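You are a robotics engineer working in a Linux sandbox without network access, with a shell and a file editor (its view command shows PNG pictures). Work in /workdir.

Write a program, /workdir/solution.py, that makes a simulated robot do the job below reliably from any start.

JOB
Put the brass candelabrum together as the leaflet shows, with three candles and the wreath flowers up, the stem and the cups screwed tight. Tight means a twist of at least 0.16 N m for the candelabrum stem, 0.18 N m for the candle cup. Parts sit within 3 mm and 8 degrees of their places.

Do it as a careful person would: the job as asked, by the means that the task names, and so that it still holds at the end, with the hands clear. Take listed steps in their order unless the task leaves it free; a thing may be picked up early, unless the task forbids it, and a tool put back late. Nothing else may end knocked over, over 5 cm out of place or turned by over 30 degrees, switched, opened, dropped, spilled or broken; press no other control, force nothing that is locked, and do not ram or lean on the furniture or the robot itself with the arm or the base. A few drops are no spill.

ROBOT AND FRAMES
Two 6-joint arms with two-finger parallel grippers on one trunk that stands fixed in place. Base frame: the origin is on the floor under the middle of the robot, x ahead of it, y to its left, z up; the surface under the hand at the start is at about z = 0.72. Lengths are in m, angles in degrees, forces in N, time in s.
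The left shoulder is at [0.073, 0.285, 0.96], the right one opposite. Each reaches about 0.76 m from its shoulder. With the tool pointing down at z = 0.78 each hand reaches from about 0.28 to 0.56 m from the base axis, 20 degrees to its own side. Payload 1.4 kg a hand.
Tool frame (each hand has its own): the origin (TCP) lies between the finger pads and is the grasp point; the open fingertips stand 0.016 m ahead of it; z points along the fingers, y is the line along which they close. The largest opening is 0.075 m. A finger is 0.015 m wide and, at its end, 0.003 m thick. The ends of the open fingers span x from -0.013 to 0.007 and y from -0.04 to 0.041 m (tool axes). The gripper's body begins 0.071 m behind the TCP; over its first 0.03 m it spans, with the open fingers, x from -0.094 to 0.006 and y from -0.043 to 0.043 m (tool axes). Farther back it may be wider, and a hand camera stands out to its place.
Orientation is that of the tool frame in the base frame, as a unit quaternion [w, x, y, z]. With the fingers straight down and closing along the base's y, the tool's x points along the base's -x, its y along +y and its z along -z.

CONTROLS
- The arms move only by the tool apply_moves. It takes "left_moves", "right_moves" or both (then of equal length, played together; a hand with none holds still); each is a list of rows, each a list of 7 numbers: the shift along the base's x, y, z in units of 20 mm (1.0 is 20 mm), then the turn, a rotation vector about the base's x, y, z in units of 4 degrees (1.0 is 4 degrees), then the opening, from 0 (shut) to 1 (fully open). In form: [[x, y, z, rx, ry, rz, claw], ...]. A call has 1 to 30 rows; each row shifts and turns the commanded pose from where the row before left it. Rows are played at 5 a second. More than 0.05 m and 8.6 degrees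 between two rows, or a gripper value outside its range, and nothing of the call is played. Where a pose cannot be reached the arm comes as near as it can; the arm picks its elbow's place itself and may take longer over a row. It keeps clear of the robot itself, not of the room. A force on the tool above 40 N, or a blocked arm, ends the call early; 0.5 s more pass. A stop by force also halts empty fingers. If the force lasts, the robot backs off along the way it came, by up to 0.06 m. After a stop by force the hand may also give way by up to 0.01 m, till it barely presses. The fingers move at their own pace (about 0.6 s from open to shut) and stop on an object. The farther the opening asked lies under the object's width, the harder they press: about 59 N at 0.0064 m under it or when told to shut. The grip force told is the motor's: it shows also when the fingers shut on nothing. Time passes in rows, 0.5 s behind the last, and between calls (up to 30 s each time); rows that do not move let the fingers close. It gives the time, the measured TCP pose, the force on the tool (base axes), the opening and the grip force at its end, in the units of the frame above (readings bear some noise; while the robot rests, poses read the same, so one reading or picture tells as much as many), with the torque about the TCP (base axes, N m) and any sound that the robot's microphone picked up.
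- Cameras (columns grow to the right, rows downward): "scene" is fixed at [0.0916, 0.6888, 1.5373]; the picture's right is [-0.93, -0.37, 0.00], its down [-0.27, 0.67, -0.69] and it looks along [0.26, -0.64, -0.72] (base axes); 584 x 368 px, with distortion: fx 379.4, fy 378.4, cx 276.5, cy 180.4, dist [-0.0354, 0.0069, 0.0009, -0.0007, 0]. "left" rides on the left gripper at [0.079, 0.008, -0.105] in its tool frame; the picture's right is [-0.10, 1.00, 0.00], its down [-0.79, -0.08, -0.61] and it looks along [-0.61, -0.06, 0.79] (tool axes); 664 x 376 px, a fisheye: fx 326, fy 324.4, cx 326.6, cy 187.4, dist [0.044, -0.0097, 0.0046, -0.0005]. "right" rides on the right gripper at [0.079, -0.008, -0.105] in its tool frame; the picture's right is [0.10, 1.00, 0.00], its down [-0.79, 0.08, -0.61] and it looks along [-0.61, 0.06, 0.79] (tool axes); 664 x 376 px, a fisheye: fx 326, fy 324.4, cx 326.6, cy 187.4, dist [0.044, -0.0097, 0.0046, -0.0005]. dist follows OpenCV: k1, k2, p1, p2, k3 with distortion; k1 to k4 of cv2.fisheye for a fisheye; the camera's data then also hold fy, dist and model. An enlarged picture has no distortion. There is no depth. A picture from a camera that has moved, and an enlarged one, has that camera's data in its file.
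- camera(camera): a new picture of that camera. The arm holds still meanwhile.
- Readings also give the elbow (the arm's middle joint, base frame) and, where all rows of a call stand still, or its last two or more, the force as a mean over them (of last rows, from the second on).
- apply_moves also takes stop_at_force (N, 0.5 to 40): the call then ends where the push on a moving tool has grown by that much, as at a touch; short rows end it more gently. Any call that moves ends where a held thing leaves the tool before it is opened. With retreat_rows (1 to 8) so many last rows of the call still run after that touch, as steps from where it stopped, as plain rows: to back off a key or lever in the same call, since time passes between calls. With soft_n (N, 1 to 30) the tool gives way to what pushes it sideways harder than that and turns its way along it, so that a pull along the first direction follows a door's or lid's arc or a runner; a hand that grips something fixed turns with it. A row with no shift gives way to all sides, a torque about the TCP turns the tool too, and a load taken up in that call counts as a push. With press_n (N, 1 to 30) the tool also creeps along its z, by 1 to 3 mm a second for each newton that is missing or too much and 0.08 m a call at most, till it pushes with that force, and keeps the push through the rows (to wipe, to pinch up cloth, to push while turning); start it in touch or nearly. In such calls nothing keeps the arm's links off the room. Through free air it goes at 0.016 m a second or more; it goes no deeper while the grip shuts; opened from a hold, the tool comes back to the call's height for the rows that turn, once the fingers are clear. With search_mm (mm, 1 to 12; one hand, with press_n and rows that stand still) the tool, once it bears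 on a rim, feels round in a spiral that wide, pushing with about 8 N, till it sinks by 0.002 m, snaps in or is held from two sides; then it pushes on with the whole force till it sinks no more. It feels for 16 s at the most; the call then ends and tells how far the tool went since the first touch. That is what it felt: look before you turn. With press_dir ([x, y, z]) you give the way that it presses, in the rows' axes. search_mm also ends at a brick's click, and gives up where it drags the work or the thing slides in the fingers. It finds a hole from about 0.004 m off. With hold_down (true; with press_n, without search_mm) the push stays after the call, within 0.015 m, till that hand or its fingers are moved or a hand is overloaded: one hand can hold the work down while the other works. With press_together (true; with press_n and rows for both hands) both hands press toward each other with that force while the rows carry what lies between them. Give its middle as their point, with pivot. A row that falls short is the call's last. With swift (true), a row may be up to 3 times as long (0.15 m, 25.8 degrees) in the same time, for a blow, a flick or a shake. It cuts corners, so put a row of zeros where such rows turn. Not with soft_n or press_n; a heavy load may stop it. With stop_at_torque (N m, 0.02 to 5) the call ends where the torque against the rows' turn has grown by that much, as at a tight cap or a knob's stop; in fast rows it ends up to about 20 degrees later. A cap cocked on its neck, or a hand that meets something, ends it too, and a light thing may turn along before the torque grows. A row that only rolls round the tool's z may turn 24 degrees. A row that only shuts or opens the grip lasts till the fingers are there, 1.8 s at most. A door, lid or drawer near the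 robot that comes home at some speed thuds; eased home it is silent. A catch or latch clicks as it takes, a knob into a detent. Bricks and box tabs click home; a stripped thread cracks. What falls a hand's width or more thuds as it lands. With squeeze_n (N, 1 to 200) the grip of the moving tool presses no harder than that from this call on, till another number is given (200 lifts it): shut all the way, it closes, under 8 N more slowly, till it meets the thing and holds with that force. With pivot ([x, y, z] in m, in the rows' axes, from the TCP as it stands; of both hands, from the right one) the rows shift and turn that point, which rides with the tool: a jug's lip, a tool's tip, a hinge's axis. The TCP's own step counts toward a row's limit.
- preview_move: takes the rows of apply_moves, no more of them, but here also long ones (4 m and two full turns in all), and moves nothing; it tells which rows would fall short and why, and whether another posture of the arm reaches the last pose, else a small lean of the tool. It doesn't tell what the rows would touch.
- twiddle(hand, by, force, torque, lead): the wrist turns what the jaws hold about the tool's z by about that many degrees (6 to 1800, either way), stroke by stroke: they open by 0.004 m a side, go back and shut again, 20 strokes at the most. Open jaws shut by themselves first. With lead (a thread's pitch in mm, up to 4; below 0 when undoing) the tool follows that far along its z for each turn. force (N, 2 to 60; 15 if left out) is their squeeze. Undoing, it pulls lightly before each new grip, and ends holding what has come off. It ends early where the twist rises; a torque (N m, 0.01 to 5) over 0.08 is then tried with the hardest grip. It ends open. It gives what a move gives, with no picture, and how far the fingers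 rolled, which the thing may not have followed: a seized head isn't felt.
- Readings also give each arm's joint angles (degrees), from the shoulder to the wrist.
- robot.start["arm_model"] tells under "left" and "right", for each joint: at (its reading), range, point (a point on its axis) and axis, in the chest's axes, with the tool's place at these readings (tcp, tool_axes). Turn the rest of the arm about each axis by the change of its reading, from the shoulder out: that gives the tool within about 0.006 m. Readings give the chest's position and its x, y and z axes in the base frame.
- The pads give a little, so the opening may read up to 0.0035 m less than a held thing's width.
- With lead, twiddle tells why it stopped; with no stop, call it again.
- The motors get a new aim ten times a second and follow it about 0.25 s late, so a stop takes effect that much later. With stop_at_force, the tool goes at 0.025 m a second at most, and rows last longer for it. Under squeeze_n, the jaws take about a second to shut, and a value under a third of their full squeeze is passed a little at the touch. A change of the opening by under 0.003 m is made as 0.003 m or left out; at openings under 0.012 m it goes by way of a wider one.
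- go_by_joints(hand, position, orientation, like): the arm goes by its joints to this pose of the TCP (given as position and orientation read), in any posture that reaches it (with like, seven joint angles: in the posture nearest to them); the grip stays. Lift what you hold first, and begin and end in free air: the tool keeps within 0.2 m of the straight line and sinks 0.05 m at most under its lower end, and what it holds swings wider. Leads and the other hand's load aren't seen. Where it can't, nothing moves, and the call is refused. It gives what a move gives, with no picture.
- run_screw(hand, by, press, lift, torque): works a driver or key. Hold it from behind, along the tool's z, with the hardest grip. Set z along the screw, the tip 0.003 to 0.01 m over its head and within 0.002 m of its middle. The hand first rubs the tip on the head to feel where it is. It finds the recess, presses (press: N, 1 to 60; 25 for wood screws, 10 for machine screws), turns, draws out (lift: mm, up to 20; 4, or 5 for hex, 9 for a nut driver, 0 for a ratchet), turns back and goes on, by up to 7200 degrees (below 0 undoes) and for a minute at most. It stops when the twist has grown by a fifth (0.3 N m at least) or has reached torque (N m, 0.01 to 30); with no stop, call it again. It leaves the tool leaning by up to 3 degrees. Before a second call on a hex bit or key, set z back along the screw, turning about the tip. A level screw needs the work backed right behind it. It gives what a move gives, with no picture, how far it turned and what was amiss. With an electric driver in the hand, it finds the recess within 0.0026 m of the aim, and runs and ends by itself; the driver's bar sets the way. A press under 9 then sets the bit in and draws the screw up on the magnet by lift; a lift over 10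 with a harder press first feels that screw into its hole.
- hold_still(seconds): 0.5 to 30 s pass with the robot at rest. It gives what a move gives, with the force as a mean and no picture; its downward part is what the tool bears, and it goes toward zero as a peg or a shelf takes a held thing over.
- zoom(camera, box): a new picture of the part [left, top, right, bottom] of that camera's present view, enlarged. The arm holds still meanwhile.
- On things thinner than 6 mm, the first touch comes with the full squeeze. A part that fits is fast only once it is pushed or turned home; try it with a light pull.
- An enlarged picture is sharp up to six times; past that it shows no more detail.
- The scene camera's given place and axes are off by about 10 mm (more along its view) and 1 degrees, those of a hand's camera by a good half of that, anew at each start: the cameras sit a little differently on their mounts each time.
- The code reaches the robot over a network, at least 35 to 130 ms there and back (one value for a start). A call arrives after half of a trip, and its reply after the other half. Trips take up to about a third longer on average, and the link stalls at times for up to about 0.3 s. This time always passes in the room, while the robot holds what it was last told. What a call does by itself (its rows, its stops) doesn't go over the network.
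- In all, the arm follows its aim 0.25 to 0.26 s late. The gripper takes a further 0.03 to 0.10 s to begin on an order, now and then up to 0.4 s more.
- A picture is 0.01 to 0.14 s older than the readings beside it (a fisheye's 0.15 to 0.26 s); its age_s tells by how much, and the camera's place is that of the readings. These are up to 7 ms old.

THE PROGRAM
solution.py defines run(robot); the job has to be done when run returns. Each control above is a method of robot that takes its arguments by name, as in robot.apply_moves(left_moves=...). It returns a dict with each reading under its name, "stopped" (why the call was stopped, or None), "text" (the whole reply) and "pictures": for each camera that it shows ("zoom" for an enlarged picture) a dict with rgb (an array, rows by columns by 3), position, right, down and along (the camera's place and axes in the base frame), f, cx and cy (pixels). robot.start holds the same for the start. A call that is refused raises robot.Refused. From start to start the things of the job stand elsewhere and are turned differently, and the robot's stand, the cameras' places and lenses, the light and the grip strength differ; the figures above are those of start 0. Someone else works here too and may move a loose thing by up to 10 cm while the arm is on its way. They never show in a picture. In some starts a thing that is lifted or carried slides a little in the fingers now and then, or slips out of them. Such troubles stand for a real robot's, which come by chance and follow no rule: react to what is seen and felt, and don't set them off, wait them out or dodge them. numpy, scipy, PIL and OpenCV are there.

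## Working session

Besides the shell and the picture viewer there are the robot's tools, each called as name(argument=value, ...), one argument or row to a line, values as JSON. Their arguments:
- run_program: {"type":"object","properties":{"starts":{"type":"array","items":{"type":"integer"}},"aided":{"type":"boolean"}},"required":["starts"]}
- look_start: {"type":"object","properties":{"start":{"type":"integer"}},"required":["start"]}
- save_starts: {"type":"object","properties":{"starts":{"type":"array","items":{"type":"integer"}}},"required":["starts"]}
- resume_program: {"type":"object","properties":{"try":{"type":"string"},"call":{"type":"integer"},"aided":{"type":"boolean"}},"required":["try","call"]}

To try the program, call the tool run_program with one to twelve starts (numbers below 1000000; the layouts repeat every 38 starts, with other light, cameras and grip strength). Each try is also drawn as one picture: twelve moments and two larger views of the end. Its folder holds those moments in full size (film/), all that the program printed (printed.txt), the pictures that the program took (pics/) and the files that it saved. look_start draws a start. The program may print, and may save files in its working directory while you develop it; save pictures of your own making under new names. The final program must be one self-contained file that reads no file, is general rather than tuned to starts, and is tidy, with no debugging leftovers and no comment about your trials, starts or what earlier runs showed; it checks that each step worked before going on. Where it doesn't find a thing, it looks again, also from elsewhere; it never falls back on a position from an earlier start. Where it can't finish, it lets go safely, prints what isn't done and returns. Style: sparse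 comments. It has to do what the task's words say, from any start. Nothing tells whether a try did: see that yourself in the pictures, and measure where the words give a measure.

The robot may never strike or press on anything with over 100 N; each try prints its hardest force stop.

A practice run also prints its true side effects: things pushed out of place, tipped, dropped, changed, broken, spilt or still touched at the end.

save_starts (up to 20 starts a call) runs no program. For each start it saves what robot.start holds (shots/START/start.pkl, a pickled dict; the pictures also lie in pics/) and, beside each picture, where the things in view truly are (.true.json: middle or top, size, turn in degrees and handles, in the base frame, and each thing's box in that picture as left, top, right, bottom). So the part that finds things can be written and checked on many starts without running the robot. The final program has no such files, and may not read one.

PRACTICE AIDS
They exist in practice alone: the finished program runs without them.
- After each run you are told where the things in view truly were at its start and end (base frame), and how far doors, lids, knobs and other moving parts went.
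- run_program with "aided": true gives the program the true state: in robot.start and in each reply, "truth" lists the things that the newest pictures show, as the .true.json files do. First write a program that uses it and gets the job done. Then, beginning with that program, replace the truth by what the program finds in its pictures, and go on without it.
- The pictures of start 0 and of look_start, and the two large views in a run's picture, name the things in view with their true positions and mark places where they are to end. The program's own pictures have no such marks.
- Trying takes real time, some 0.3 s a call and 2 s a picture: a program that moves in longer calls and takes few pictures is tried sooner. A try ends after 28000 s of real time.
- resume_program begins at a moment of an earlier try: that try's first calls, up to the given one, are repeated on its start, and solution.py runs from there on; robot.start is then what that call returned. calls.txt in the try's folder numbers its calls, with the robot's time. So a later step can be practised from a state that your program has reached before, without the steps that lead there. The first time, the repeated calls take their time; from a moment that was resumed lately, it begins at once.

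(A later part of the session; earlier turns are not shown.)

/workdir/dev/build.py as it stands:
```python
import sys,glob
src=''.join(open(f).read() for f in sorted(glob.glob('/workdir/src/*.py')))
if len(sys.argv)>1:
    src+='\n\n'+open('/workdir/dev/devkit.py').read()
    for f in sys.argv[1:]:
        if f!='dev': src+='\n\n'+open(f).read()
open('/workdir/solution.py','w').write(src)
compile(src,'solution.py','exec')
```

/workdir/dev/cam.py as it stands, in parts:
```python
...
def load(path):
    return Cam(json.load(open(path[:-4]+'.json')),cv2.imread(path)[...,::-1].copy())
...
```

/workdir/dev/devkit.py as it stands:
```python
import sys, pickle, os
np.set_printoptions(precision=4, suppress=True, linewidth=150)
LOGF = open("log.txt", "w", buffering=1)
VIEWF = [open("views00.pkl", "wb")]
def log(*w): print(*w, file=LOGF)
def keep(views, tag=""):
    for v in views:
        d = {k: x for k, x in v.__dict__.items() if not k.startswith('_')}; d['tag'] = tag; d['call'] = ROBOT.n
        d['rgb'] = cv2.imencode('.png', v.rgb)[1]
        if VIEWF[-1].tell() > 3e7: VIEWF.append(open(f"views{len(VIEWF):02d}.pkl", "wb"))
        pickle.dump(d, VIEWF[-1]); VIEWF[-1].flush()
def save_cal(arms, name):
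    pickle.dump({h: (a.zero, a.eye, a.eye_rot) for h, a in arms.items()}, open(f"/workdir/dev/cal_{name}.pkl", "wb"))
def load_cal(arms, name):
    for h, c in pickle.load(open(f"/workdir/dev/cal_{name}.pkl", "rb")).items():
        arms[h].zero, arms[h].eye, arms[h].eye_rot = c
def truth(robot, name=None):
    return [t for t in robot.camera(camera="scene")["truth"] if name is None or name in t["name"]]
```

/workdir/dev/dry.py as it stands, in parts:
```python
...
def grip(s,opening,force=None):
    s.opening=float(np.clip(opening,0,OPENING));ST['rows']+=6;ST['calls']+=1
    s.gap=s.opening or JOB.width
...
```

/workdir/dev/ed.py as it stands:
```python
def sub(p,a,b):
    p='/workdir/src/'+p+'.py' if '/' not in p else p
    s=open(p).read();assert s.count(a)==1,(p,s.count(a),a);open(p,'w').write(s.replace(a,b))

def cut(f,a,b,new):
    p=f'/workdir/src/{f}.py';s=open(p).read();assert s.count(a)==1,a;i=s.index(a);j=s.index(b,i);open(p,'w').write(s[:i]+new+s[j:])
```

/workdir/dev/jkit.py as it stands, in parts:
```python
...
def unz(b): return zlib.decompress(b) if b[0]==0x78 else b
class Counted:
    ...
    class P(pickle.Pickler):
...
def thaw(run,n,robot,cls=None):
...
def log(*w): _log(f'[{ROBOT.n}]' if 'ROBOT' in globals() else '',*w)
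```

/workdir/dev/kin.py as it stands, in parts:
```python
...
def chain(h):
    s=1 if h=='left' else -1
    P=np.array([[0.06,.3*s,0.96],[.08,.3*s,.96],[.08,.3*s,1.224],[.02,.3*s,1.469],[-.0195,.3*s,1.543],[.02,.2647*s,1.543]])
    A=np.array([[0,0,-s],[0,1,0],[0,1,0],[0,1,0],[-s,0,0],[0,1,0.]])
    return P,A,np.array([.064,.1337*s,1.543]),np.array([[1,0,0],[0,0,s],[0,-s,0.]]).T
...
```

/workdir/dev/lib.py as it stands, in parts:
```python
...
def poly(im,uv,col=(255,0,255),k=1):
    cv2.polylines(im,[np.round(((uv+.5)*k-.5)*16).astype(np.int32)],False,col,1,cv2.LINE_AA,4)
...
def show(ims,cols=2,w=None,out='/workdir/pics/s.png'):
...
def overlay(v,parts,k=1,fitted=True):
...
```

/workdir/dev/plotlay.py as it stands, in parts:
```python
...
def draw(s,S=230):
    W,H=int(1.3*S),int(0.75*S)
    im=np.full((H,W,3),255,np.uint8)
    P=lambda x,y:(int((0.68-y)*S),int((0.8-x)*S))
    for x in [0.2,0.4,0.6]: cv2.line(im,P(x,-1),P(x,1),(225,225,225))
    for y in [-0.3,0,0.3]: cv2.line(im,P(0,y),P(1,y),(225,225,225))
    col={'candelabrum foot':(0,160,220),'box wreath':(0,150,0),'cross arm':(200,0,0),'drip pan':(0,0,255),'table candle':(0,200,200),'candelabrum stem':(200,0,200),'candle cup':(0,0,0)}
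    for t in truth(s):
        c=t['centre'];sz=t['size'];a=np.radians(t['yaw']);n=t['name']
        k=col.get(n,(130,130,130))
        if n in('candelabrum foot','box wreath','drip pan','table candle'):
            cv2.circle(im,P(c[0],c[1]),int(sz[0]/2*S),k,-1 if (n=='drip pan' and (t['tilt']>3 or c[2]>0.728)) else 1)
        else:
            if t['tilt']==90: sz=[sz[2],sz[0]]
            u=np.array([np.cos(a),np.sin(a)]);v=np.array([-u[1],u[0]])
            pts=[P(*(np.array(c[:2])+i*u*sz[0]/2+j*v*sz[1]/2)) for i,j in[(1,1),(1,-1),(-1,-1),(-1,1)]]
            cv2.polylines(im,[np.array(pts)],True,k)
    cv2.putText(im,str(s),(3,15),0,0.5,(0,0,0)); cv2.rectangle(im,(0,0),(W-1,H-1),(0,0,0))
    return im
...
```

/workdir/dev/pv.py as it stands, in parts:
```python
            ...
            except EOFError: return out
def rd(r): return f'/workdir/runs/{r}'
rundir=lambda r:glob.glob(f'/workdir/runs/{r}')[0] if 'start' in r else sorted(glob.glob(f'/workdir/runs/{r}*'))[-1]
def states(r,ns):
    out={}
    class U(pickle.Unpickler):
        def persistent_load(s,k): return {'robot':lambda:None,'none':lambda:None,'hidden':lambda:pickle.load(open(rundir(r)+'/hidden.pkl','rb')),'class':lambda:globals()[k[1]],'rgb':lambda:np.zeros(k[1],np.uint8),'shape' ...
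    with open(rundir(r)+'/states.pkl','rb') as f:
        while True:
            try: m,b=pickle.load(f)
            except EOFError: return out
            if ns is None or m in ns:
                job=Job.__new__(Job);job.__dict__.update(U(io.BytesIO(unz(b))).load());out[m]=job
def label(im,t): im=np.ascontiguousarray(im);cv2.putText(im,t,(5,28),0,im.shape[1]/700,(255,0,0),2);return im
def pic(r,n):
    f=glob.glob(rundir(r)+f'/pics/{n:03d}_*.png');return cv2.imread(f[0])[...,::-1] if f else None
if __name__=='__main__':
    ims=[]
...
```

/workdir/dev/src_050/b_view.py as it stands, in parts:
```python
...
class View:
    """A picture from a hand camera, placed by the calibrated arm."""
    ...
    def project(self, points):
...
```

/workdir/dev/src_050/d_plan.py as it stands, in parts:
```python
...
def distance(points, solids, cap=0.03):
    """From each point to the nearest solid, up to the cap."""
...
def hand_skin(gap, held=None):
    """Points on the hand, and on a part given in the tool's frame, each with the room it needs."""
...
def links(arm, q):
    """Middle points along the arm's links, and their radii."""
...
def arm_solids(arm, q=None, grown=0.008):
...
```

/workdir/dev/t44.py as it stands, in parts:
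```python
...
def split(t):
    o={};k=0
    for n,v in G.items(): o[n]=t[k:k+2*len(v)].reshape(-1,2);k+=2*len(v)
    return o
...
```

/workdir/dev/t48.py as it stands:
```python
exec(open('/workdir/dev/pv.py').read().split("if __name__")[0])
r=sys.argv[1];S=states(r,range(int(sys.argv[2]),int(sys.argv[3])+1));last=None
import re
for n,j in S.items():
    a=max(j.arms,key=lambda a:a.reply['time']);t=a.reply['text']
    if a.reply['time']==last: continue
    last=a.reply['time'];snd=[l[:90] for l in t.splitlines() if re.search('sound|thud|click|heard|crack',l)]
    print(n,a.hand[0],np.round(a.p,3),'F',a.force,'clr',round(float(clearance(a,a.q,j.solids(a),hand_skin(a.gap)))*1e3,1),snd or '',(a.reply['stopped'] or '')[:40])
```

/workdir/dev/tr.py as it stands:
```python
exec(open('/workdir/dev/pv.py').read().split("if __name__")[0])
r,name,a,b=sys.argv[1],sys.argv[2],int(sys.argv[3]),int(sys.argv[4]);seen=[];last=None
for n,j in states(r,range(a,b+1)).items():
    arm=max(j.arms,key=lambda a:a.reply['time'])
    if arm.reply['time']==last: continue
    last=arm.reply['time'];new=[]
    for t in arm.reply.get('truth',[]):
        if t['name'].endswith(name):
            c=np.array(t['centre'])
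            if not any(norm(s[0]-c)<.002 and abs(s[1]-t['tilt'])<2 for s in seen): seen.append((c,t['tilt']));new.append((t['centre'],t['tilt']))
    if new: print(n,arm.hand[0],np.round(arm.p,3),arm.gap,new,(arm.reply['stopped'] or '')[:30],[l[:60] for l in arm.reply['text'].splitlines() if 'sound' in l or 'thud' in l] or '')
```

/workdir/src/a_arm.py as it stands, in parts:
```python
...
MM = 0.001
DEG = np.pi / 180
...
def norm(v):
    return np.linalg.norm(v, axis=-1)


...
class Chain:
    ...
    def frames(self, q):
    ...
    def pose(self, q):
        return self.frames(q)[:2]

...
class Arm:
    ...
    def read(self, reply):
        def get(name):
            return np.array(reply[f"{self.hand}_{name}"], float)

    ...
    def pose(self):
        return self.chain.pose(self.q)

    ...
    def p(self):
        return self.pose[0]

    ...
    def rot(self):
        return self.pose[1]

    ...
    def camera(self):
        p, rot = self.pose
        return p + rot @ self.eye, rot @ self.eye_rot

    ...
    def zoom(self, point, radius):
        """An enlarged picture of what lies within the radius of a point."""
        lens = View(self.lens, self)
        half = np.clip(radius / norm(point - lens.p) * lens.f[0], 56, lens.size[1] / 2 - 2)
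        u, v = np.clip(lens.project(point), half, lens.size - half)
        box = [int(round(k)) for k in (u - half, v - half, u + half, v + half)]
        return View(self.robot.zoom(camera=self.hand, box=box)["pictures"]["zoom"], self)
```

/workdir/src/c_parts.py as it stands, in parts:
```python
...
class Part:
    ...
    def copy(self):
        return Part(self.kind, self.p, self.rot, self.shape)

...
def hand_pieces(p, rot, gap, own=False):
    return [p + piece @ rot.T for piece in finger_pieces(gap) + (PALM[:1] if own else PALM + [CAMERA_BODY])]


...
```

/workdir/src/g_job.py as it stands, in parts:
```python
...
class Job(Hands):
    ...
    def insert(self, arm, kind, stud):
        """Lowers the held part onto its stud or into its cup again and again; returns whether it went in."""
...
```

```bash
cd /workdir && cat > dev/t49.py <<'E'
exec(open('/workdir/dev/pv.py').read().split("if __name__")[0])
import re
def replies(r):
    class U(pickle.Unpickler):
        def persistent_load(s,k): return globals()[k[1]] if k[0]=='class' else None
    last=None
    with open(rundir(r)+'/states.pkl','rb') as f:
        while True:
            try: m,b=pickle.load(f)
            except Exception: return
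            a=max(U(io.BytesIO(unz(b))).load()['arms'],key=lambda a:a.reply['time'])
            if a.reply['time']!=last: last=a.reply['time'];yield m,a
if __name__=='__main__':
  for d in sorted(glob.glob('/workdir/runs/'+sys.argv[1])):
    r=d.split('/')[-1];prev=None
    for n,a in replies(r):
        R=a.reply;T=[t for t in R.get('truth',[]) if re.search('pan$|cup|candle$|stem|wreath|cross|foot',t['name'])]
        ex=[l[:80] for l in R['text'].splitlines() if not re.match('time|left|right|chest|stopped',l)]
        if ex and n>0: print(r,n,ex)
        if prev:
            for t in T:
                same=[u for u in prev[0] if u['name']==t['name']];c=np.array(t['centre'])
                gone=[u for u in same if min(norm(np.array(u['centre'])-w['centre']) for w in T if w['name']==t['name'])>.008]
                if gone and min(norm(c-u['centre']) for u in same)>.008 and norm(c-a.p)>.075 and (t['name']!='table candle' or norm(c-a.p)>.1): print(r,n,t['name'],[u['centre'] for u in gone],'->',c,t['tilt'],'hand',np.round(a.p,2))
        prev=T,a.p
E
python3 dev/t49.py '05[025]*' | cut -c1-190 | head -70
```

```text
050_start0 227 ['the right forearm leant on something, up to 9 N']
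050_start0 227 cross arm [[0.42, -0.058, 0.85]] -> [ 0.426 -0.052  0.85 ] 1 hand [ 0.35 -0.01  0.93]
050_start0 245 ['the left forearm leant on something, up to 4 N']
050_start0 249 ['the left forearm leant on something, up to 4 N']
050_start0 285 cross arm [[0.42, -0.049, 0.837]] -> [ 0.508 -0.025  0.739] 92 hand [ 0.43 -0.04  0.86]
050_start0 286 cross arm [[0.508, -0.025, 0.739]] -> [ 0.506 -0.028  0.73 ] 77 hand [ 0.43 -0.04  0.91]
050_start10 250 drip pan [[0.404, 0.083, 0.832]] -> [0.452 0.128 0.733] 27 hand [0.41 0.09 0.84]
050_start11 496 drip pan [[0.328, 0.074, 0.825]] -> [0.162 0.319 0.636] 88 hand [0.32 0.07 0.84]
050_start11 497 ['heard: thud']
050_start2 278 drip pan [[0.333, -0.157, 0.823]] -> [ 0.357 -0.212  0.727] 6 hand [ 0.33 -0.16  0.84]
050_start3 532 drip pan [[0.363, -0.063, 0.809], [0.362, -0.063, 0.798]] -> [ 0.317 -0.079  0.73 ] 19 hand [ 0.35 -0.06  0.81]
050_start3 532 drip pan [[0.363, -0.063, 0.809], [0.362, -0.063, 0.798]] -> [ 0.357 -0.066  0.726] 2 hand [ 0.35 -0.06  0.81]
050_start3 679 drip pan [[0.327, -0.061, 0.822]] -> [ 0.255 -0.141  0.728] 7 hand [ 0.32 -0.06  0.83]
050_start4 593 drip pan [[0.345, 0.092, 0.826], [0.351, -0.084, 0.82]] -> [0.345 0.092 0.818] 1 hand [ 0.34 -0.09  0.85]
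050_start4 596 drip pan [[0.345, 0.092, 0.823], [0.347, -0.086, 0.827]] -> [0.337 0.091 0.817] 2 hand [ 0.34 -0.09  0.82]
050_start4 596 drip pan [[0.345, 0.092, 0.823], [0.347, -0.086, 0.827]] -> [ 0.361 -0.089  0.728] 179 hand [ 0.34 -0.09  0.82]
050_start4 680 drip pan [[0.341, 0.092, 0.819]] -> [0.341 0.092 0.827] 5 hand [ 0.34 -0.08  0.82]
050_start5 184 box wreath [[0.327, 0.111, 0.73]] -> [0.279 0.181 0.73 ] 0 hand [0.36 0.14 0.77]
050_start5 410 drip pan [[0.338, 0.057, 0.824]] -> [0.279 0.032 0.726] 1 hand [0.33 0.06 0.84]
050_start5 507 drip pan [[0.339, 0.061, 0.825]] -> [0.306 0.102 0.726] 0 hand [0.32 0.07 0.83]
050_start6 312 drip pan [[0.424, -0.067, 0.825]] -> [ 0.353 -0.02   0.73 ] 20 hand [ 0.43 -0.06  0.81]
050_start7 78 candle cup [[0.529, -0.227, 0.734]] -> [ 0.509 -0.324  0.735] 69 hand [ 0.51 -0.12  0.78]
050_start7 344 drip pan [[0.461, 0.085, 0.826], [0.457, -0.094, 0.825]] -> [0.461 0.085 0.818] 1 hand [ 0.45 -0.08  0.84]
050_start7 344 drip pan [[0.461, 0.085, 0.826], [0.457, -0.094, 0.825]] -> [ 0.514 -0.07   0.726] 0 hand [ 0.45 -0.08  0.84]
050_start7 431 drip pan [[0.459, -0.098, 0.821], [0.461, 0.085, 0.826]] -> [0.465 0.085 0.819] 0 hand [ 0.45 -0.08  0.85]
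050_start7 479 drip pan [[0.457, -0.092, 0.821], [0.463, 0.084, 0.822]] -> [0.467 0.084 0.814] 4 hand [ 0.45 -0.08  0.83]
050_start8 286 drip pan [[0.34, -0.114, 0.824]] -> [ 0.317 -0.12   0.732] 165 hand [ 0.33 -0.11  0.84]
050_start8 359 drip pan [[0.283, -0.149, 0.726], [0.317, -0.121, 0.732]] -> [ 0.321 -0.115  0.726] 180 hand [ 0.27 -0.15  0.78]
050_start8 382 drip pan [[0.343, -0.122, 0.826]] -> [ 0.266 -0.174  0.747] 89 hand [ 0.34 -0.12  0.83]
050_start8 385 drip pan [[0.266, -0.174, 0.747]] -> [ 0.269 -0.151  0.726] 0 hand [ 0.34 -0.12  0.84]
050_start9 581 drip pan [[0.395, -0.098, 0.835], [0.324, 0.065, 0.819]] -> [0.325 0.065 0.827] 4 hand [ 0.38 -0.1   0.83]
050_start9 585 drip pan [[0.393, -0.099, 0.824], [0.325, 0.065, 0.827]] -> [0.325 0.065 0.819] 0 hand [ 0.38 -0.1   0.85]
050_start9 598 drip pan [[0.396, -0.096, 0.824]] -> [ 0.419 -0.078  0.726] 0 hand [ 0.39 -0.1   0.83]
050_start9 676 drip pan [[0.329, 0.065, 0.819]] -> [0.33  0.067 0.827] 4 hand [ 0.38 -0.1   0.84]
050_start9 679 drip pan [[0.33, 0.067, 0.827], [0.388, -0.098, 0.825]] -> [0.33  0.067 0.819] 0 hand [ 0.38 -0.1   0.86]
050_start9 831 drip pan [[0.333, 0.068, 0.819], [0.389, -0.1, 0.819]] -> [0.309 0.055 0.819] 0 hand [ 0.35 -0.01  0.87]
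050_start9 831 drip pan [[0.333, 0.068, 0.819], [0.389, -0.1, 0.819]] -> [ 0.413 -0.088  0.819] 0 hand [ 0.35 -0.01  0.87]
050_start9 835 drip pan [[0.309, 0.055, 0.819], [0.413, -0.088, 0.819]] -> [0.333 0.068 0.819] 0 hand [ 0.35 -0.01  0.87]
050_start9 835 drip pan [[0.309, 0.055, 0.819], [0.413, -0.088, 0.819]] -> [ 0.389 -0.1    0.819] 0 hand [ 0.35 -0.01  0.87]
052_start6 98 candle cup [[0.535, -0.047, 0.778]] -> [0.685 0.    0.741] 0 hand [ 0.51 -0.02  0.82]
052_start8 280 drip pan [[0.342, -0.11, 0.819]] -> [ 0.341 -0.111  0.827] 4 hand [0.31 0.07 0.84]
052_start8 283 drip pan [[0.321, 0.062, 0.825], [0.341, -0.111, 0.827]] -> [ 0.341 -0.111  0.819] 0 hand [0.31 0.07 0.85]
052_start8 393 drip pan [[0.341, -0.111, 0.819]] -> [ 0.482 -0.124  0.726] 180 hand [ 0.32 -0.02  0.88]
055_start8 445 drip pan [[0.318, 0.063, 0.819]] -> [0.4   0.062 0.73 ] 14 hand [ 0.32 -0.02  0.88]
```

```bash
cd /workdir
python3 dev/t48.py 050_start0 225 228; python3 dev/t48.py 050_start0 243 250; cat > /tmp/a.py <<'E'
exec(open('/workdir/dev/pv.py').read().split("if __name__")[0])
S=states('050_start0',[226,227,244,245,249])
def segs(a,q):
    J,_=links(a,q);p,r=a.chain.pose(q);_,_,P,A=a.chain.frames(q);return dict(upper=(J[0],J[1]),k=(J[1],J[2]),fore=(J[2],J[3]),wr=(J[3],J[4]),hand=(J[4],J[4]+r[:,2]*.09),cam=(p+r@[.095,0,-.125],)*2)
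def near(L,ql,R,qr):
    o=[]
    for (a,s),(b,t) in itertools.product(segs(L,ql).items(),segs(R,qr).items()):
        D=norm(np.linspace(*s,20)[:,None]-np.linspace(*t,20));i,k=np.unravel_index(D.argmin(),D.shape);o.append((round(D.min()*1e3),a,int(i),b,int(k)))
    return sorted(o)[:2]
L,R=S[227].arms
for t in np.linspace(0,1,6): q=S[226].arms[1].q*(1-t)+R.q*t;print(round(t,1),near(L,S[226].arms[0].q,R,q))
for n in(227,244,245,249):
    L,R=S[n].arms;print(n,near(L,L.q,R,R.q),np.round(L.q/DEG),np.round(R.q/DEG),L.gap,R.gap)
E
python3 /tmp/a.py; ls runs/050_start0/film; sed -n '227p;245p;249p' runs/050_start0/calls.txt
```

```text
225 l [ 0.423 -0.05   0.874] F [-2.8  2.1 -2.2] clr 11.1  
226 l [ 0.428 -0.052  0.871] F [ 2.9 -3.5 -2.6] clr 10.6  
227 r [ 0.35  -0.014  0.928] F [-0.8  0.9  1.8] clr 13.4  
243 l [ 0.426 -0.053  0.86 ] F [ 3.5 -4.3 -2.2] clr -1.4  
244 l [ 0.427 -0.054  0.874] F [-6.8  6.3 -3.7] clr 0.7  
245 l [ 0.426 -0.053  0.86 ] F [ 1.9 -2.1 -0.5] clr -1.1  
246 l [ 0.428 -0.054  0.856] F [ 3.2 -4.9  0.9] clr -3.7  
247 l [ 0.428 -0.055  0.87 ] F [-6.1  5.6 -4.6] clr -0.9  
248 l [ 0.427 -0.053  0.862] F [10.6 -9.8 -1.4] clr -0.8  
249 l [ 0.428 -0.053  0.856] F [-5.5  3.9 -1.4] clr -3.9  
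250 l [ 0.428 -0.054  0.871] F [-4.4  3.9 -4.2] clr -1.1  
0.0 [(380, 'hand', 9, 'hand', 19), (382, 'wr', 16, 'hand', 19)]
0.2 [(315, 'fore', 19, 'hand', 0), (315, 'fore', 19, 'wr', 19)]
0.4 [(234, 'fore', 19, 'hand', 0), (234, 'fore', 19, 'wr', 19)]
0.6 [(153, 'hand', 10, 'hand', 19), (157, 'wr', 19, 'hand', 13)]
0.8 [(93, 'hand', 8, 'hand', 19), (101, 'wr', 19, 'hand', 19)]
1.0 [(133, 'hand', 7, 'hand', 19), (136, 'wr', 19, 'hand', 19)]
227 [(133, 'hand', 7, 'hand', 19), (136, 'wr', 19, 'hand', 19)] [ 44.  57.  44.  67.  82. -35.] [ 60.   9. 121.  18. 143.  86.] 0.0255 0.0396
244 [(135, 'hand', 8, 'hand', 19), (140, 'wr', 19, 'hand', 19)] [ 44.  59.  39.  70.  80. -36.] [ 60.   9. 121.  18. 143.  86.] 0.0255 0.0396
245 [(134, 'hand', 5, 'hand', 19), (136, 'wr', 19, 'hand', 19)] [ 44.  59.  43.  68.  80. -36.] [ 60.   9. 121.  18. 143.  86.] 0.0255 0.0396
249 [(135, 'hand', 4, 'hand', 19), (136, 'wr', 19, 'hand', 19)] [ 44.  59.  44.  66.  80. -36.] [ 60.   9. 121.  18. 143.  86.] 0.0255 0.0396
227 506.5 s apply_moves
245 532.6 s apply_moves
249 539.7 s apply_movesls: cannot access 'runs/050_start0/film': No such file or directory
```

```bash
cd /workdir && cat > dev/e62.py <<'E'
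FROM,CALL='050_start0',245
def main(robot):
    job=thaw(FROM,CALL,robot)
    s=robot.camera(camera='scene')['pictures']['scene'];d=np.array([.33,-.03,1.02])-s['position'];z=d@s['along'];u=s['cx']+s['f']*(d@s['right'])/z;v=s['cy']+s['f']*(d@s['down'])/z
    out={'zoom':robot.zoom(camera='scene',box=[int(u-110),int(max(v-100,0)),int(u+110),int(v+100)])['pictures']['zoom']}
    for c in('left','right'): out[c]=robot.camera(camera=c)['pictures'][c]
    pickle.dump(out,open('o.pkl','wb'))
E
python3 dev/build.py dev/jkit.py dev/e62.py
```

```text
(no output)
```

resume_program(
  try="050_start0",
  call=245,
  aided=true,
)

```text
start 0: the program ran to its end; ended at 533 s after 4 calls; force stops 0; side effects: candle arms is still touched; picture: runs/056_start0/film.png
truly, at the start (base frame, m): candelabrum foot middle [0.481, -0.039, 0.738], turned -4.0 degrees; box wreath middle [0.356, 0.254, 0.73], turned 133.0 degrees; cross arm middle [0.349, 0.418, 0.771], turned 6.0 degrees; drip pan middle [0.22, -0.347, 0.726], turned 90.0 degrees; table candle middle [0.492, -0.188, 0.783], turned -81.0 degrees; drip pan middle [0.31, -0.095, 0.726], turned 75.0 degrees; table candle middle [0.504, -0.262, 0.783], turned -81.0 degrees; drip pan middle [0.299, -0.368, 0.731], turned 112.0 degrees; table candle middle [0.516, -0.336, 0.783], turned -81.0 degrees; candelabrum stem middle [0.338, 0.089, 0.734], turned -93.0 degrees; candle cup middle [0.392, -0.195, 0.734], turned 175.0 degrees; candle cup middle [0.341, -0.012, 0.734], turned 172.0 degrees; candle cup middle [0.239, -0.2, 0.734], turned -104.0 degrees; drip pan board middle [0.31, -0.245, 0.731], turned -90.0 degrees; candle block middle [0.504, -0.262, 0.733], turned -81.0 degrees; rattle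 leaflet middle [0.671, -0.21, 0.853], turned 90.0 degrees
truly, at the end (base frame, m): candelabrum foot middle [0.421, -0.057, 0.738], turned -4.0 degrees; box wreath middle [0.421, -0.056, 0.736], turned 144.0 degrees; cross arm middle [0.418, -0.058, 0.839], turned -82.0 degrees; drip pan middle [0.22, -0.347, 0.726], turned 90.0 degrees; table candle middle [0.492, -0.188, 0.783], turned -81.0 degrees; drip pan middle [0.399, -0.376, 0.726], turned 84.0 degrees; table candle middle [0.504, -0.262, 0.783], turned -81.0 degrees; drip pan middle [0.299, -0.368, 0.731], turned 112.0 degrees; table candle middle [0.516, -0.336, 0.783], turned -81.0 degrees; candelabrum stem middle [0.421, -0.057, 0.796], turned 131.0 degrees; candle cup middle [0.253, -0.033, 0.735], turned -168.0 degrees; candle cup middle [0.263, 0.155, 0.735], turned -112.0 degrees; candle cup middle [0.239, -0.2, 0.734], turned -104.0 degrees; drip pan board middle [0.31, -0.245, 0.731], turned -90.0 degrees; candle block middle [0.504, -0.262, 0.733], turned -81.0 degrees; rattle leaflet middle [0.671, -0.21, 0.853], turned 90.0 degrees
```

```bash
cd /workdir && cat > /tmp/a.py <<'E'
exec(open('/workdir/dev/pv.py').read().split("if __name__")[0])
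o=pickle.load(open('runs/056_start0/o.pkl','rb'));j=states('050_start0',[245])[245];z=o['zoom'];im=cv2.resize(np.uint8(255*(z['rgb']/255)**.6),None,fx=1.6,fy=1.6,interpolation=cv2.INTER_CUBIC)
def pr(P): d=P-z['position'];w=d@z['along'];return np.c_[z['cx']+z['f']*(d@z['right'])/w,z['cy']+z['f']*(d@z['down'])/w]
for a in j.arms: poly(im,pr(np.vstack([links(a,a.q)[0],a.p])),(255,0,0) if a.side>0 else (0,255,0),1.6)
f=cv2.imread('runs/056_start0/film.png')[...,::-1];print(f.shape)
show([im,f[-f.shape[1]*5//16:]],2,900)
E
python3 /tmp/a.py
```

```text
(1000, 1280, 3)
```

View /workdir/pics/s.png

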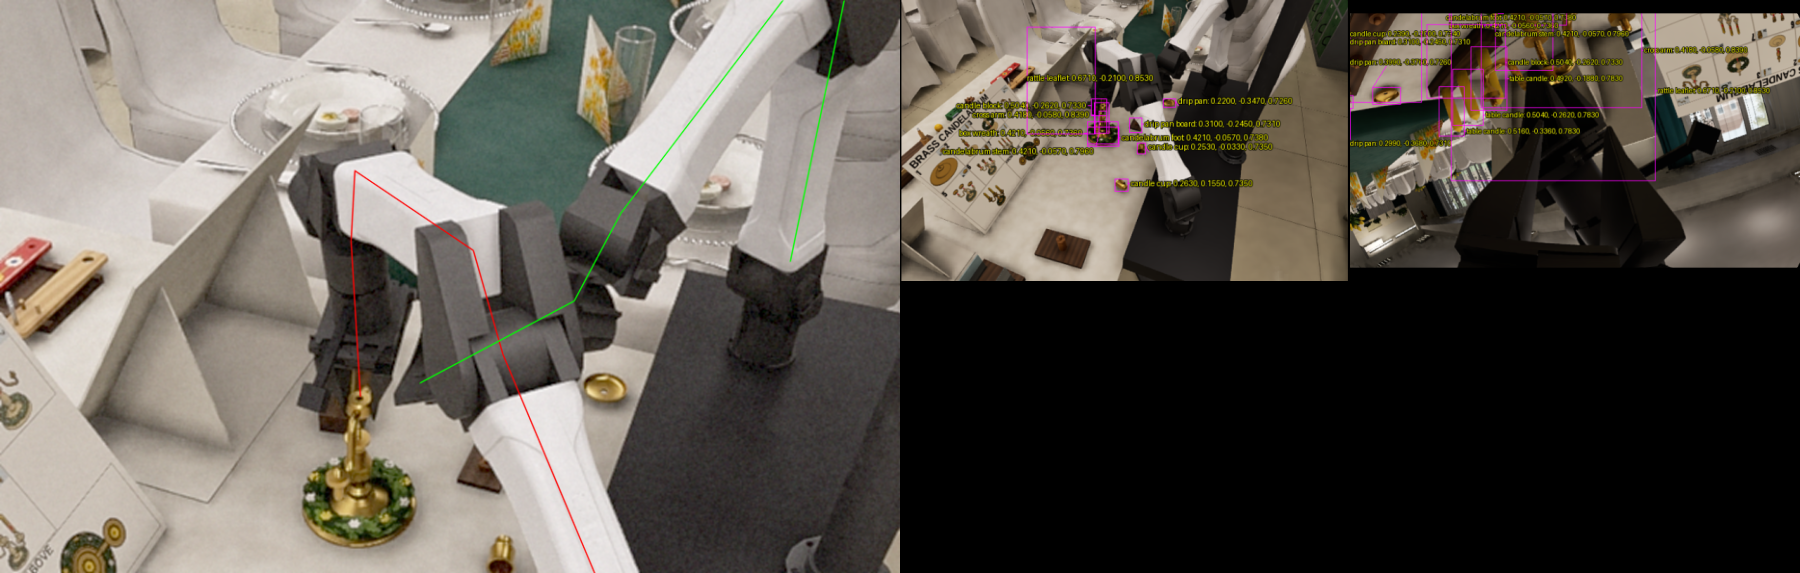

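```bash
cd /workdir && cat > /tmp/a.py <<'E'
exec(open('/workdir/dev/pv.py').read().split("if __name__")[0])
o=pickle.load(open('runs/056_start0/o.pkl','rb'));j=states('050_start0',[245])[245];ims=[]
for a in j.arms:
    v=View(o[a.hand],a);im=cv2.resize(np.uint8(255*(v.rgb/255)**.45),None,fx=2,fy=2,interpolation=cv2.INTER_CUBIC)
    for pc in hand_pieces(*a.other.pose,a.other.gap)[8:]:
        if ((pc-v.p)@v.rot[:,2]).min()>0:
            for i,k in itertools.combinations(range(8),2):
                if bin(i^k).count('1')==1: poly(im,v.project(np.linspace(pc[i],pc[k],9)),(255,0,255),2)
    ims.append(im);sk=hand_skin(a.gap);P=a.p+sk[:,:3]@a.rot.T;S=arm_solids(a.other,grown=0)
    D=np.array([distance(P,[s],.1) for s in S]);i,k=np.unravel_index(D.argmin(),D.shape);print(a.hand,D.min(),i,sk[k],(P[k]-a.other.p)@a.other.rot)
show(ims[::-1],1,1328)
E
python3 /tmp/a.py
```

```text
left 0.013752528831451458 4 [ 0.0085 -0.046  -0.102   0.006 ] [-0.0379  0.015   0.0104]
right 0.025212860408102816 12 [-0.004  -0.0198  0.015   0.001 ] [ 0.0155 -0.0675 -0.0588]
```

View /workdir/pics/s.png

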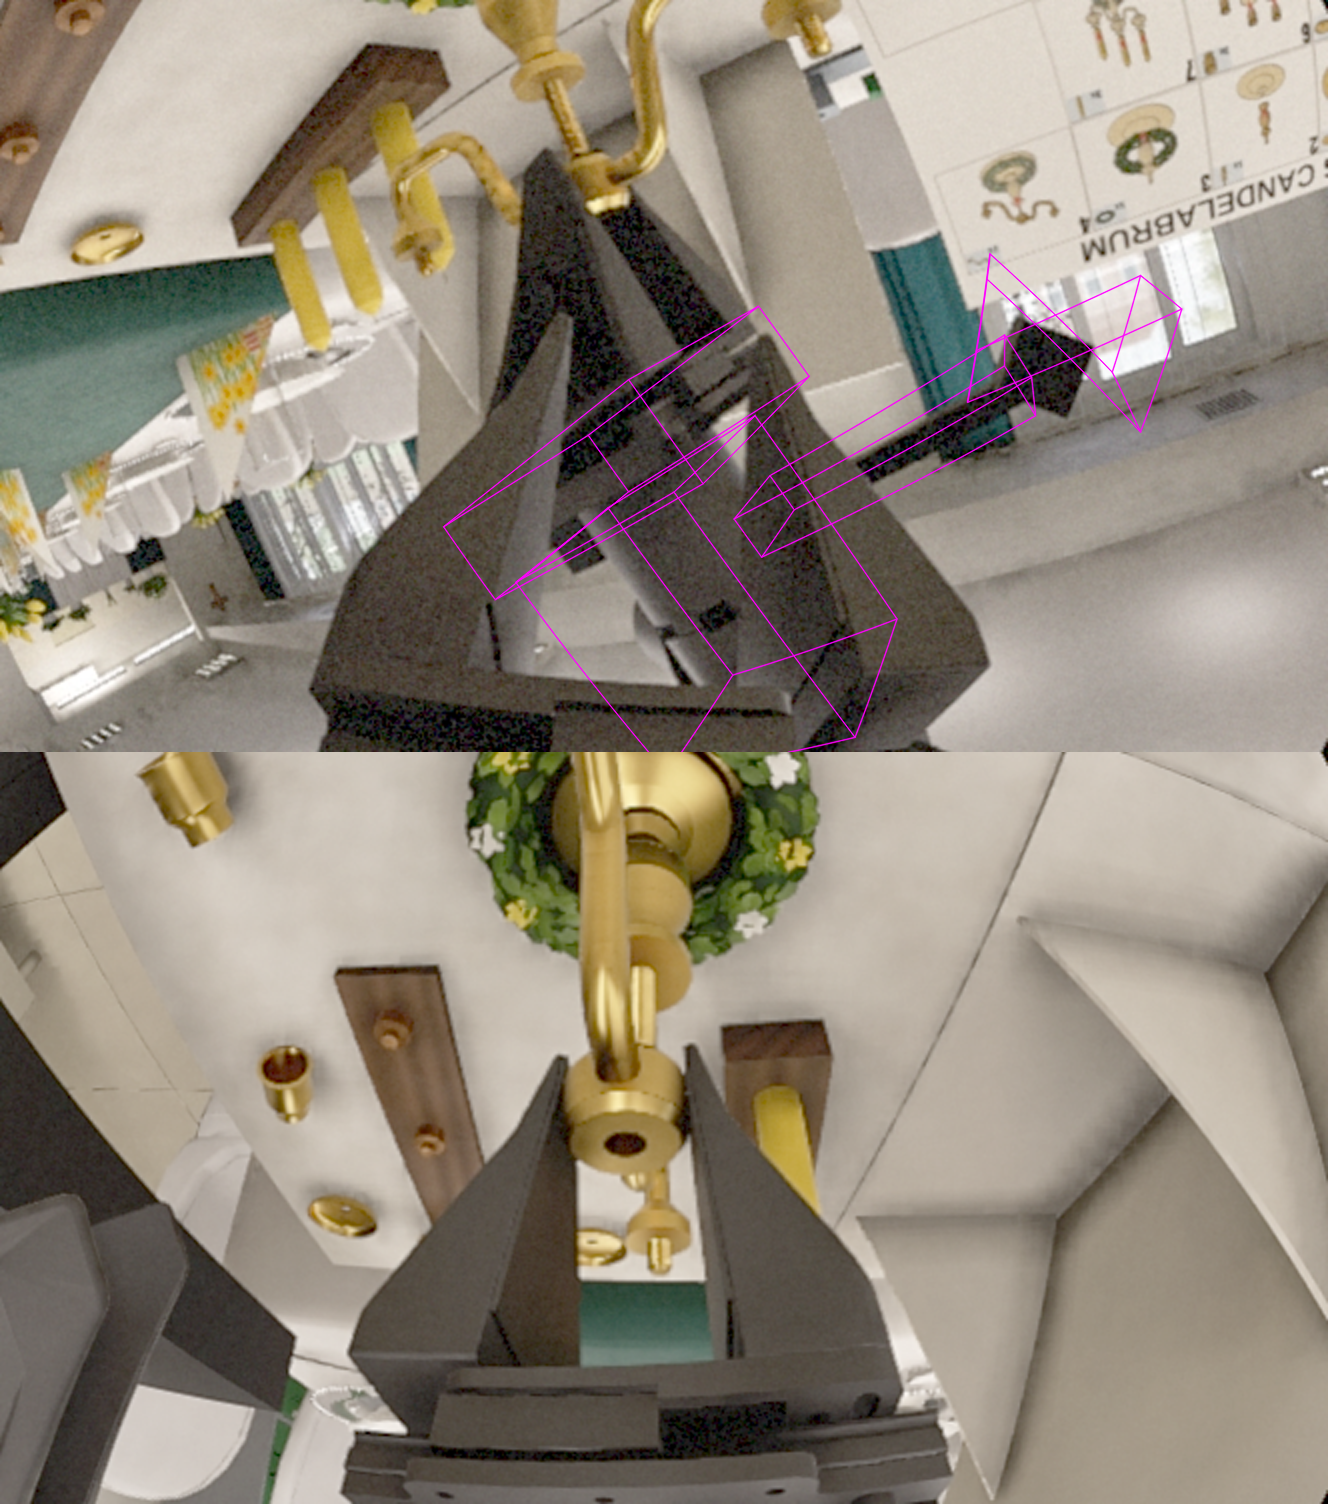

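```bash
cd /workdir && cat > /tmp/a.py <<'E'
__name__='x';exec(open('/workdir/dev/t49.py').read())
def segs(a,q):
    J,_=links(a,q);p,r=a.chain.pose(q);_,_,P,A=a.chain.frames(q);t=lambda *v:p+r@np.array(v)*MM
    return dict(upper=(J[0],J[1]),k=(J[1],J[2]),fore=(J[2],J[3]),wr=(J[3],J[4]),hand=(J[4],J[4]+r[:,2]*.09),cam=(t(95,0,-125),)*2,back=(t(-90,0,-60),t(-90,0,-100)),tip=(t(0,0,10),t(0,0,-60)))
D=[];K=[]
for d in sorted(glob.glob('/workdir/runs/05[02]*')):
    r=d.split('/')[-1]
    for n,a in replies(r):
        if norm(a.p-a.other.p)<.3 and n>60:
            L,R=sorted([a,a.other],key=lambda a:a.hand);A,B=segs(L,L.q),segs(R,R.q)
            D.append([norm(np.linspace(*s,12)[:,None]-np.linspace(*t,12)).min() for s in A.values() for t in B.values()]);K.append((r,n))
D=np.array(D).reshape(-1,8,8)*1e3;D=np.minimum(D,D.transpose(0,2,1));N=list(A);me=np.array([r=='050_start0' and 226<n<290 for r,n in K]);k=K.index(('050_start0',245))
for i in range(8): print(N[i],[f'{N[j]} {D[k,i,j]:.0f}/{D[~me,i,j].min():.0f}' for j in range(i,8) if D[k,i,j]<D[~me,i,j].min()+15])
E
python3 /tmp/a.py
```

```text
upper ['wr 158/149', 'hand 158/147']
k ['wr 156/149', 'hand 156/149', 'cam 187/174']
fore ['fore 158/159', 'wr 148/158', 'hand 142/140']
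wr ['hand 136/129']
hand ['hand 134/120', 'tip 97/88']
cam []
back []
tip []
```

```bash
cd /workdir && grep -n "refine" runs/052*/log.txt | awk '$4<0.7{print $1,$3,$4}' | sed 's/runs.052_start//;s/.log.txt:[0-9]*://' | tr '\n' ';'; echo; grep -H "sits pan \[ 3.4\|sits wreath \[ 2.1\|sits candle \[ 0.5" runs/052*/log.txt; ls runs/052_start8/pics | tail -3; cat > /tmp/a.py <<'E'
exec(open('/workdir/dev/pv.py').read().split("if __name__")[0])
import json,re
ims=[]
for d in sorted(glob.glob('runs/052*')):
    r=d.split('/')[-1];L=[(int(m[1]),m[2],float(m[3])) for l in open(d+'/log.txt') if (m:=re.match(r'\[(\d+)\] +refine (\w+) ([\d.]+)',l)) and float(m[3])<.62 and m[2]!='wreath']
    S=states(r,[n for n,_,_ in L])
    for n,k,sc in L:
        f=glob.glob(d+f'/pics/{n:03d}_*.png')[0];z=json.load(open(f[:-4]+'.json'));z['rgb']=cv2.imread(f)[...,::-1].copy();j=S[n]
        a=min(j.arms,key=lambda a:norm(a.camera()[0]-z['position']));v=View(z,a);p=min([p for p in j.parts if p.kind==k],key=lambda p:norm(p.middle-a.p))
        ims.append(label(overlay(v,[p]),f'{r[9:]}:{n} {sc}'))
show(ims[:12],4,450)
E
python3 /tmp/a.py
```

```text
10[258] pan 0.33;10[325] pan 0.6;10[358] pan 0.61;2[295] pan 0.67;6[291] wreath 0.57;6[400] pan 0.43;7[320] cross 0.63;8[267] pan 0.69;8[301] pan 0.54;8[407] cup 0.32;8[477] cup 0.47;
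runs/052_start2/log.txt:[291]   sits pan [ 3.4296 -2.4593 -0.2151] 0.2
runs/052_start6/log.txt:[287]   sits wreath [ 2.1806 -1.8804 -0.2848] 0.4
runs/052_start8/log.txt:[704]   sits candle [ 0.5426 -0.4975 -4.012 ] 0.7
759_zoom.png
760_zoom.json
760_zoom.pngTraceback (most recent call last):
  File "/tmp/a.py", line 8, in <module>
    f=glob.glob(d+f'/pics/{n:03d}_*.png')[0];z=json.load(open(f[:-4]+'.json'));z['rgb']=cv2.imread(f)[...,::-1].copy();j=S[n]
      ~~~~~~~~~~~~~~~~~~~~~~~~~~~~~~~~~~~^^^
IndexError: list index out of range
```

View /workdir/pics/s.png

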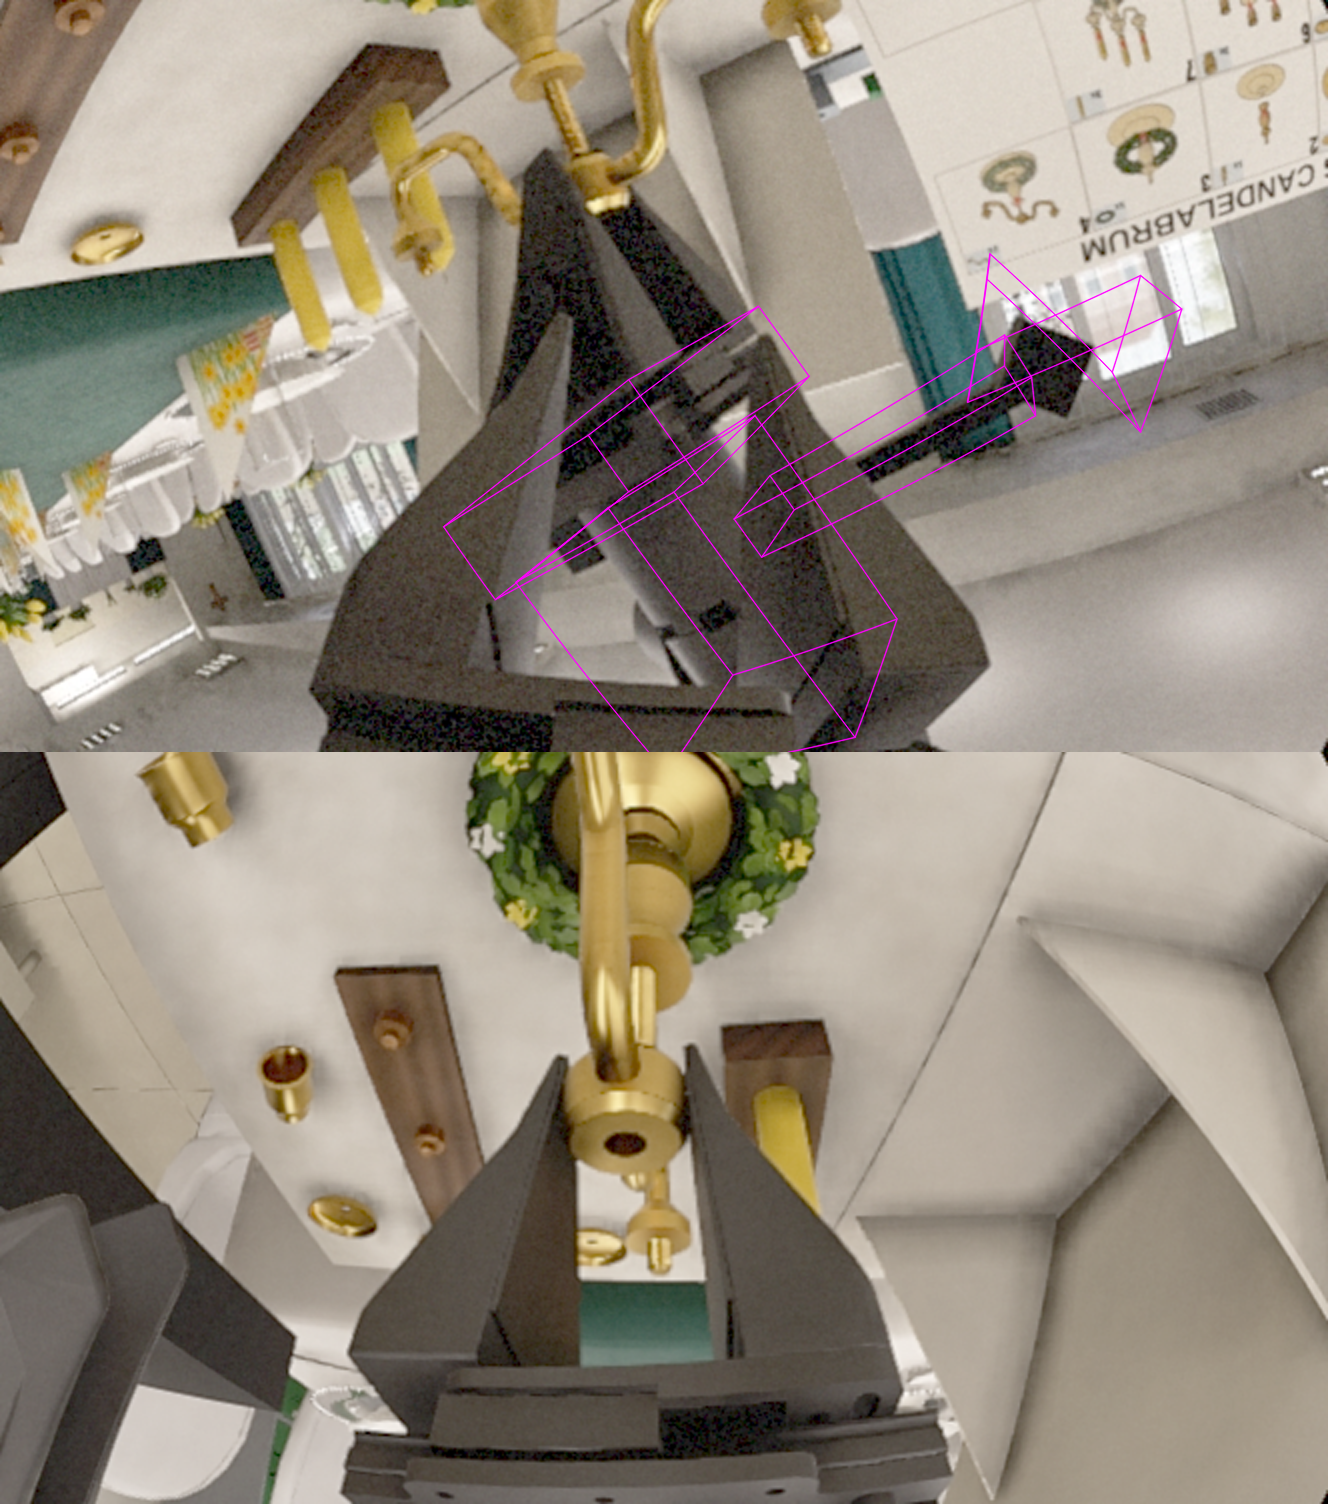

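```bash
cd /workdir && python3 - <<'E'
import sys;sys.path.insert(0,'dev')
from ed import *
s=open('dev/pv.py').read();i=s.index('def pic(');j=s.index("if __name__")
open('dev/pv.py','w').write(s[:i]+'''def pic(r,n,j):
    import json
    C=[int(l.split()[0]) for l in open(rundir(r)+'/calls.txt') if l.split()[-1]=='zoom'];F=sorted(glob.glob(rundir(r)+'/pics/*_zoom.png'),key=lambda f:int(os.path.basename(f).split('_')[0]));assert len(C)==len(F),(len(C),len(F))
    f=F[C.index(n)];z=json.load(open(f[:-4]+'.json'));z['rgb']=cv2.imread(f)[...,::-1].copy()
    a=min(j.arms,key=lambda a:norm(a.camera()[0]-z['position']));return View(z,a),a
'''+s[j:])
s=open('/tmp/a.py').read();i=s.index('        f=glob');j=s.index('p=min([p')
open('/tmp/a.py','w').write(s[:i]+'        j=S[n];v,a=pic(r,n,j);'+s[j:])
E
rm pics/s.png; python3 /tmp/a.py
```

```text
(no output)
```

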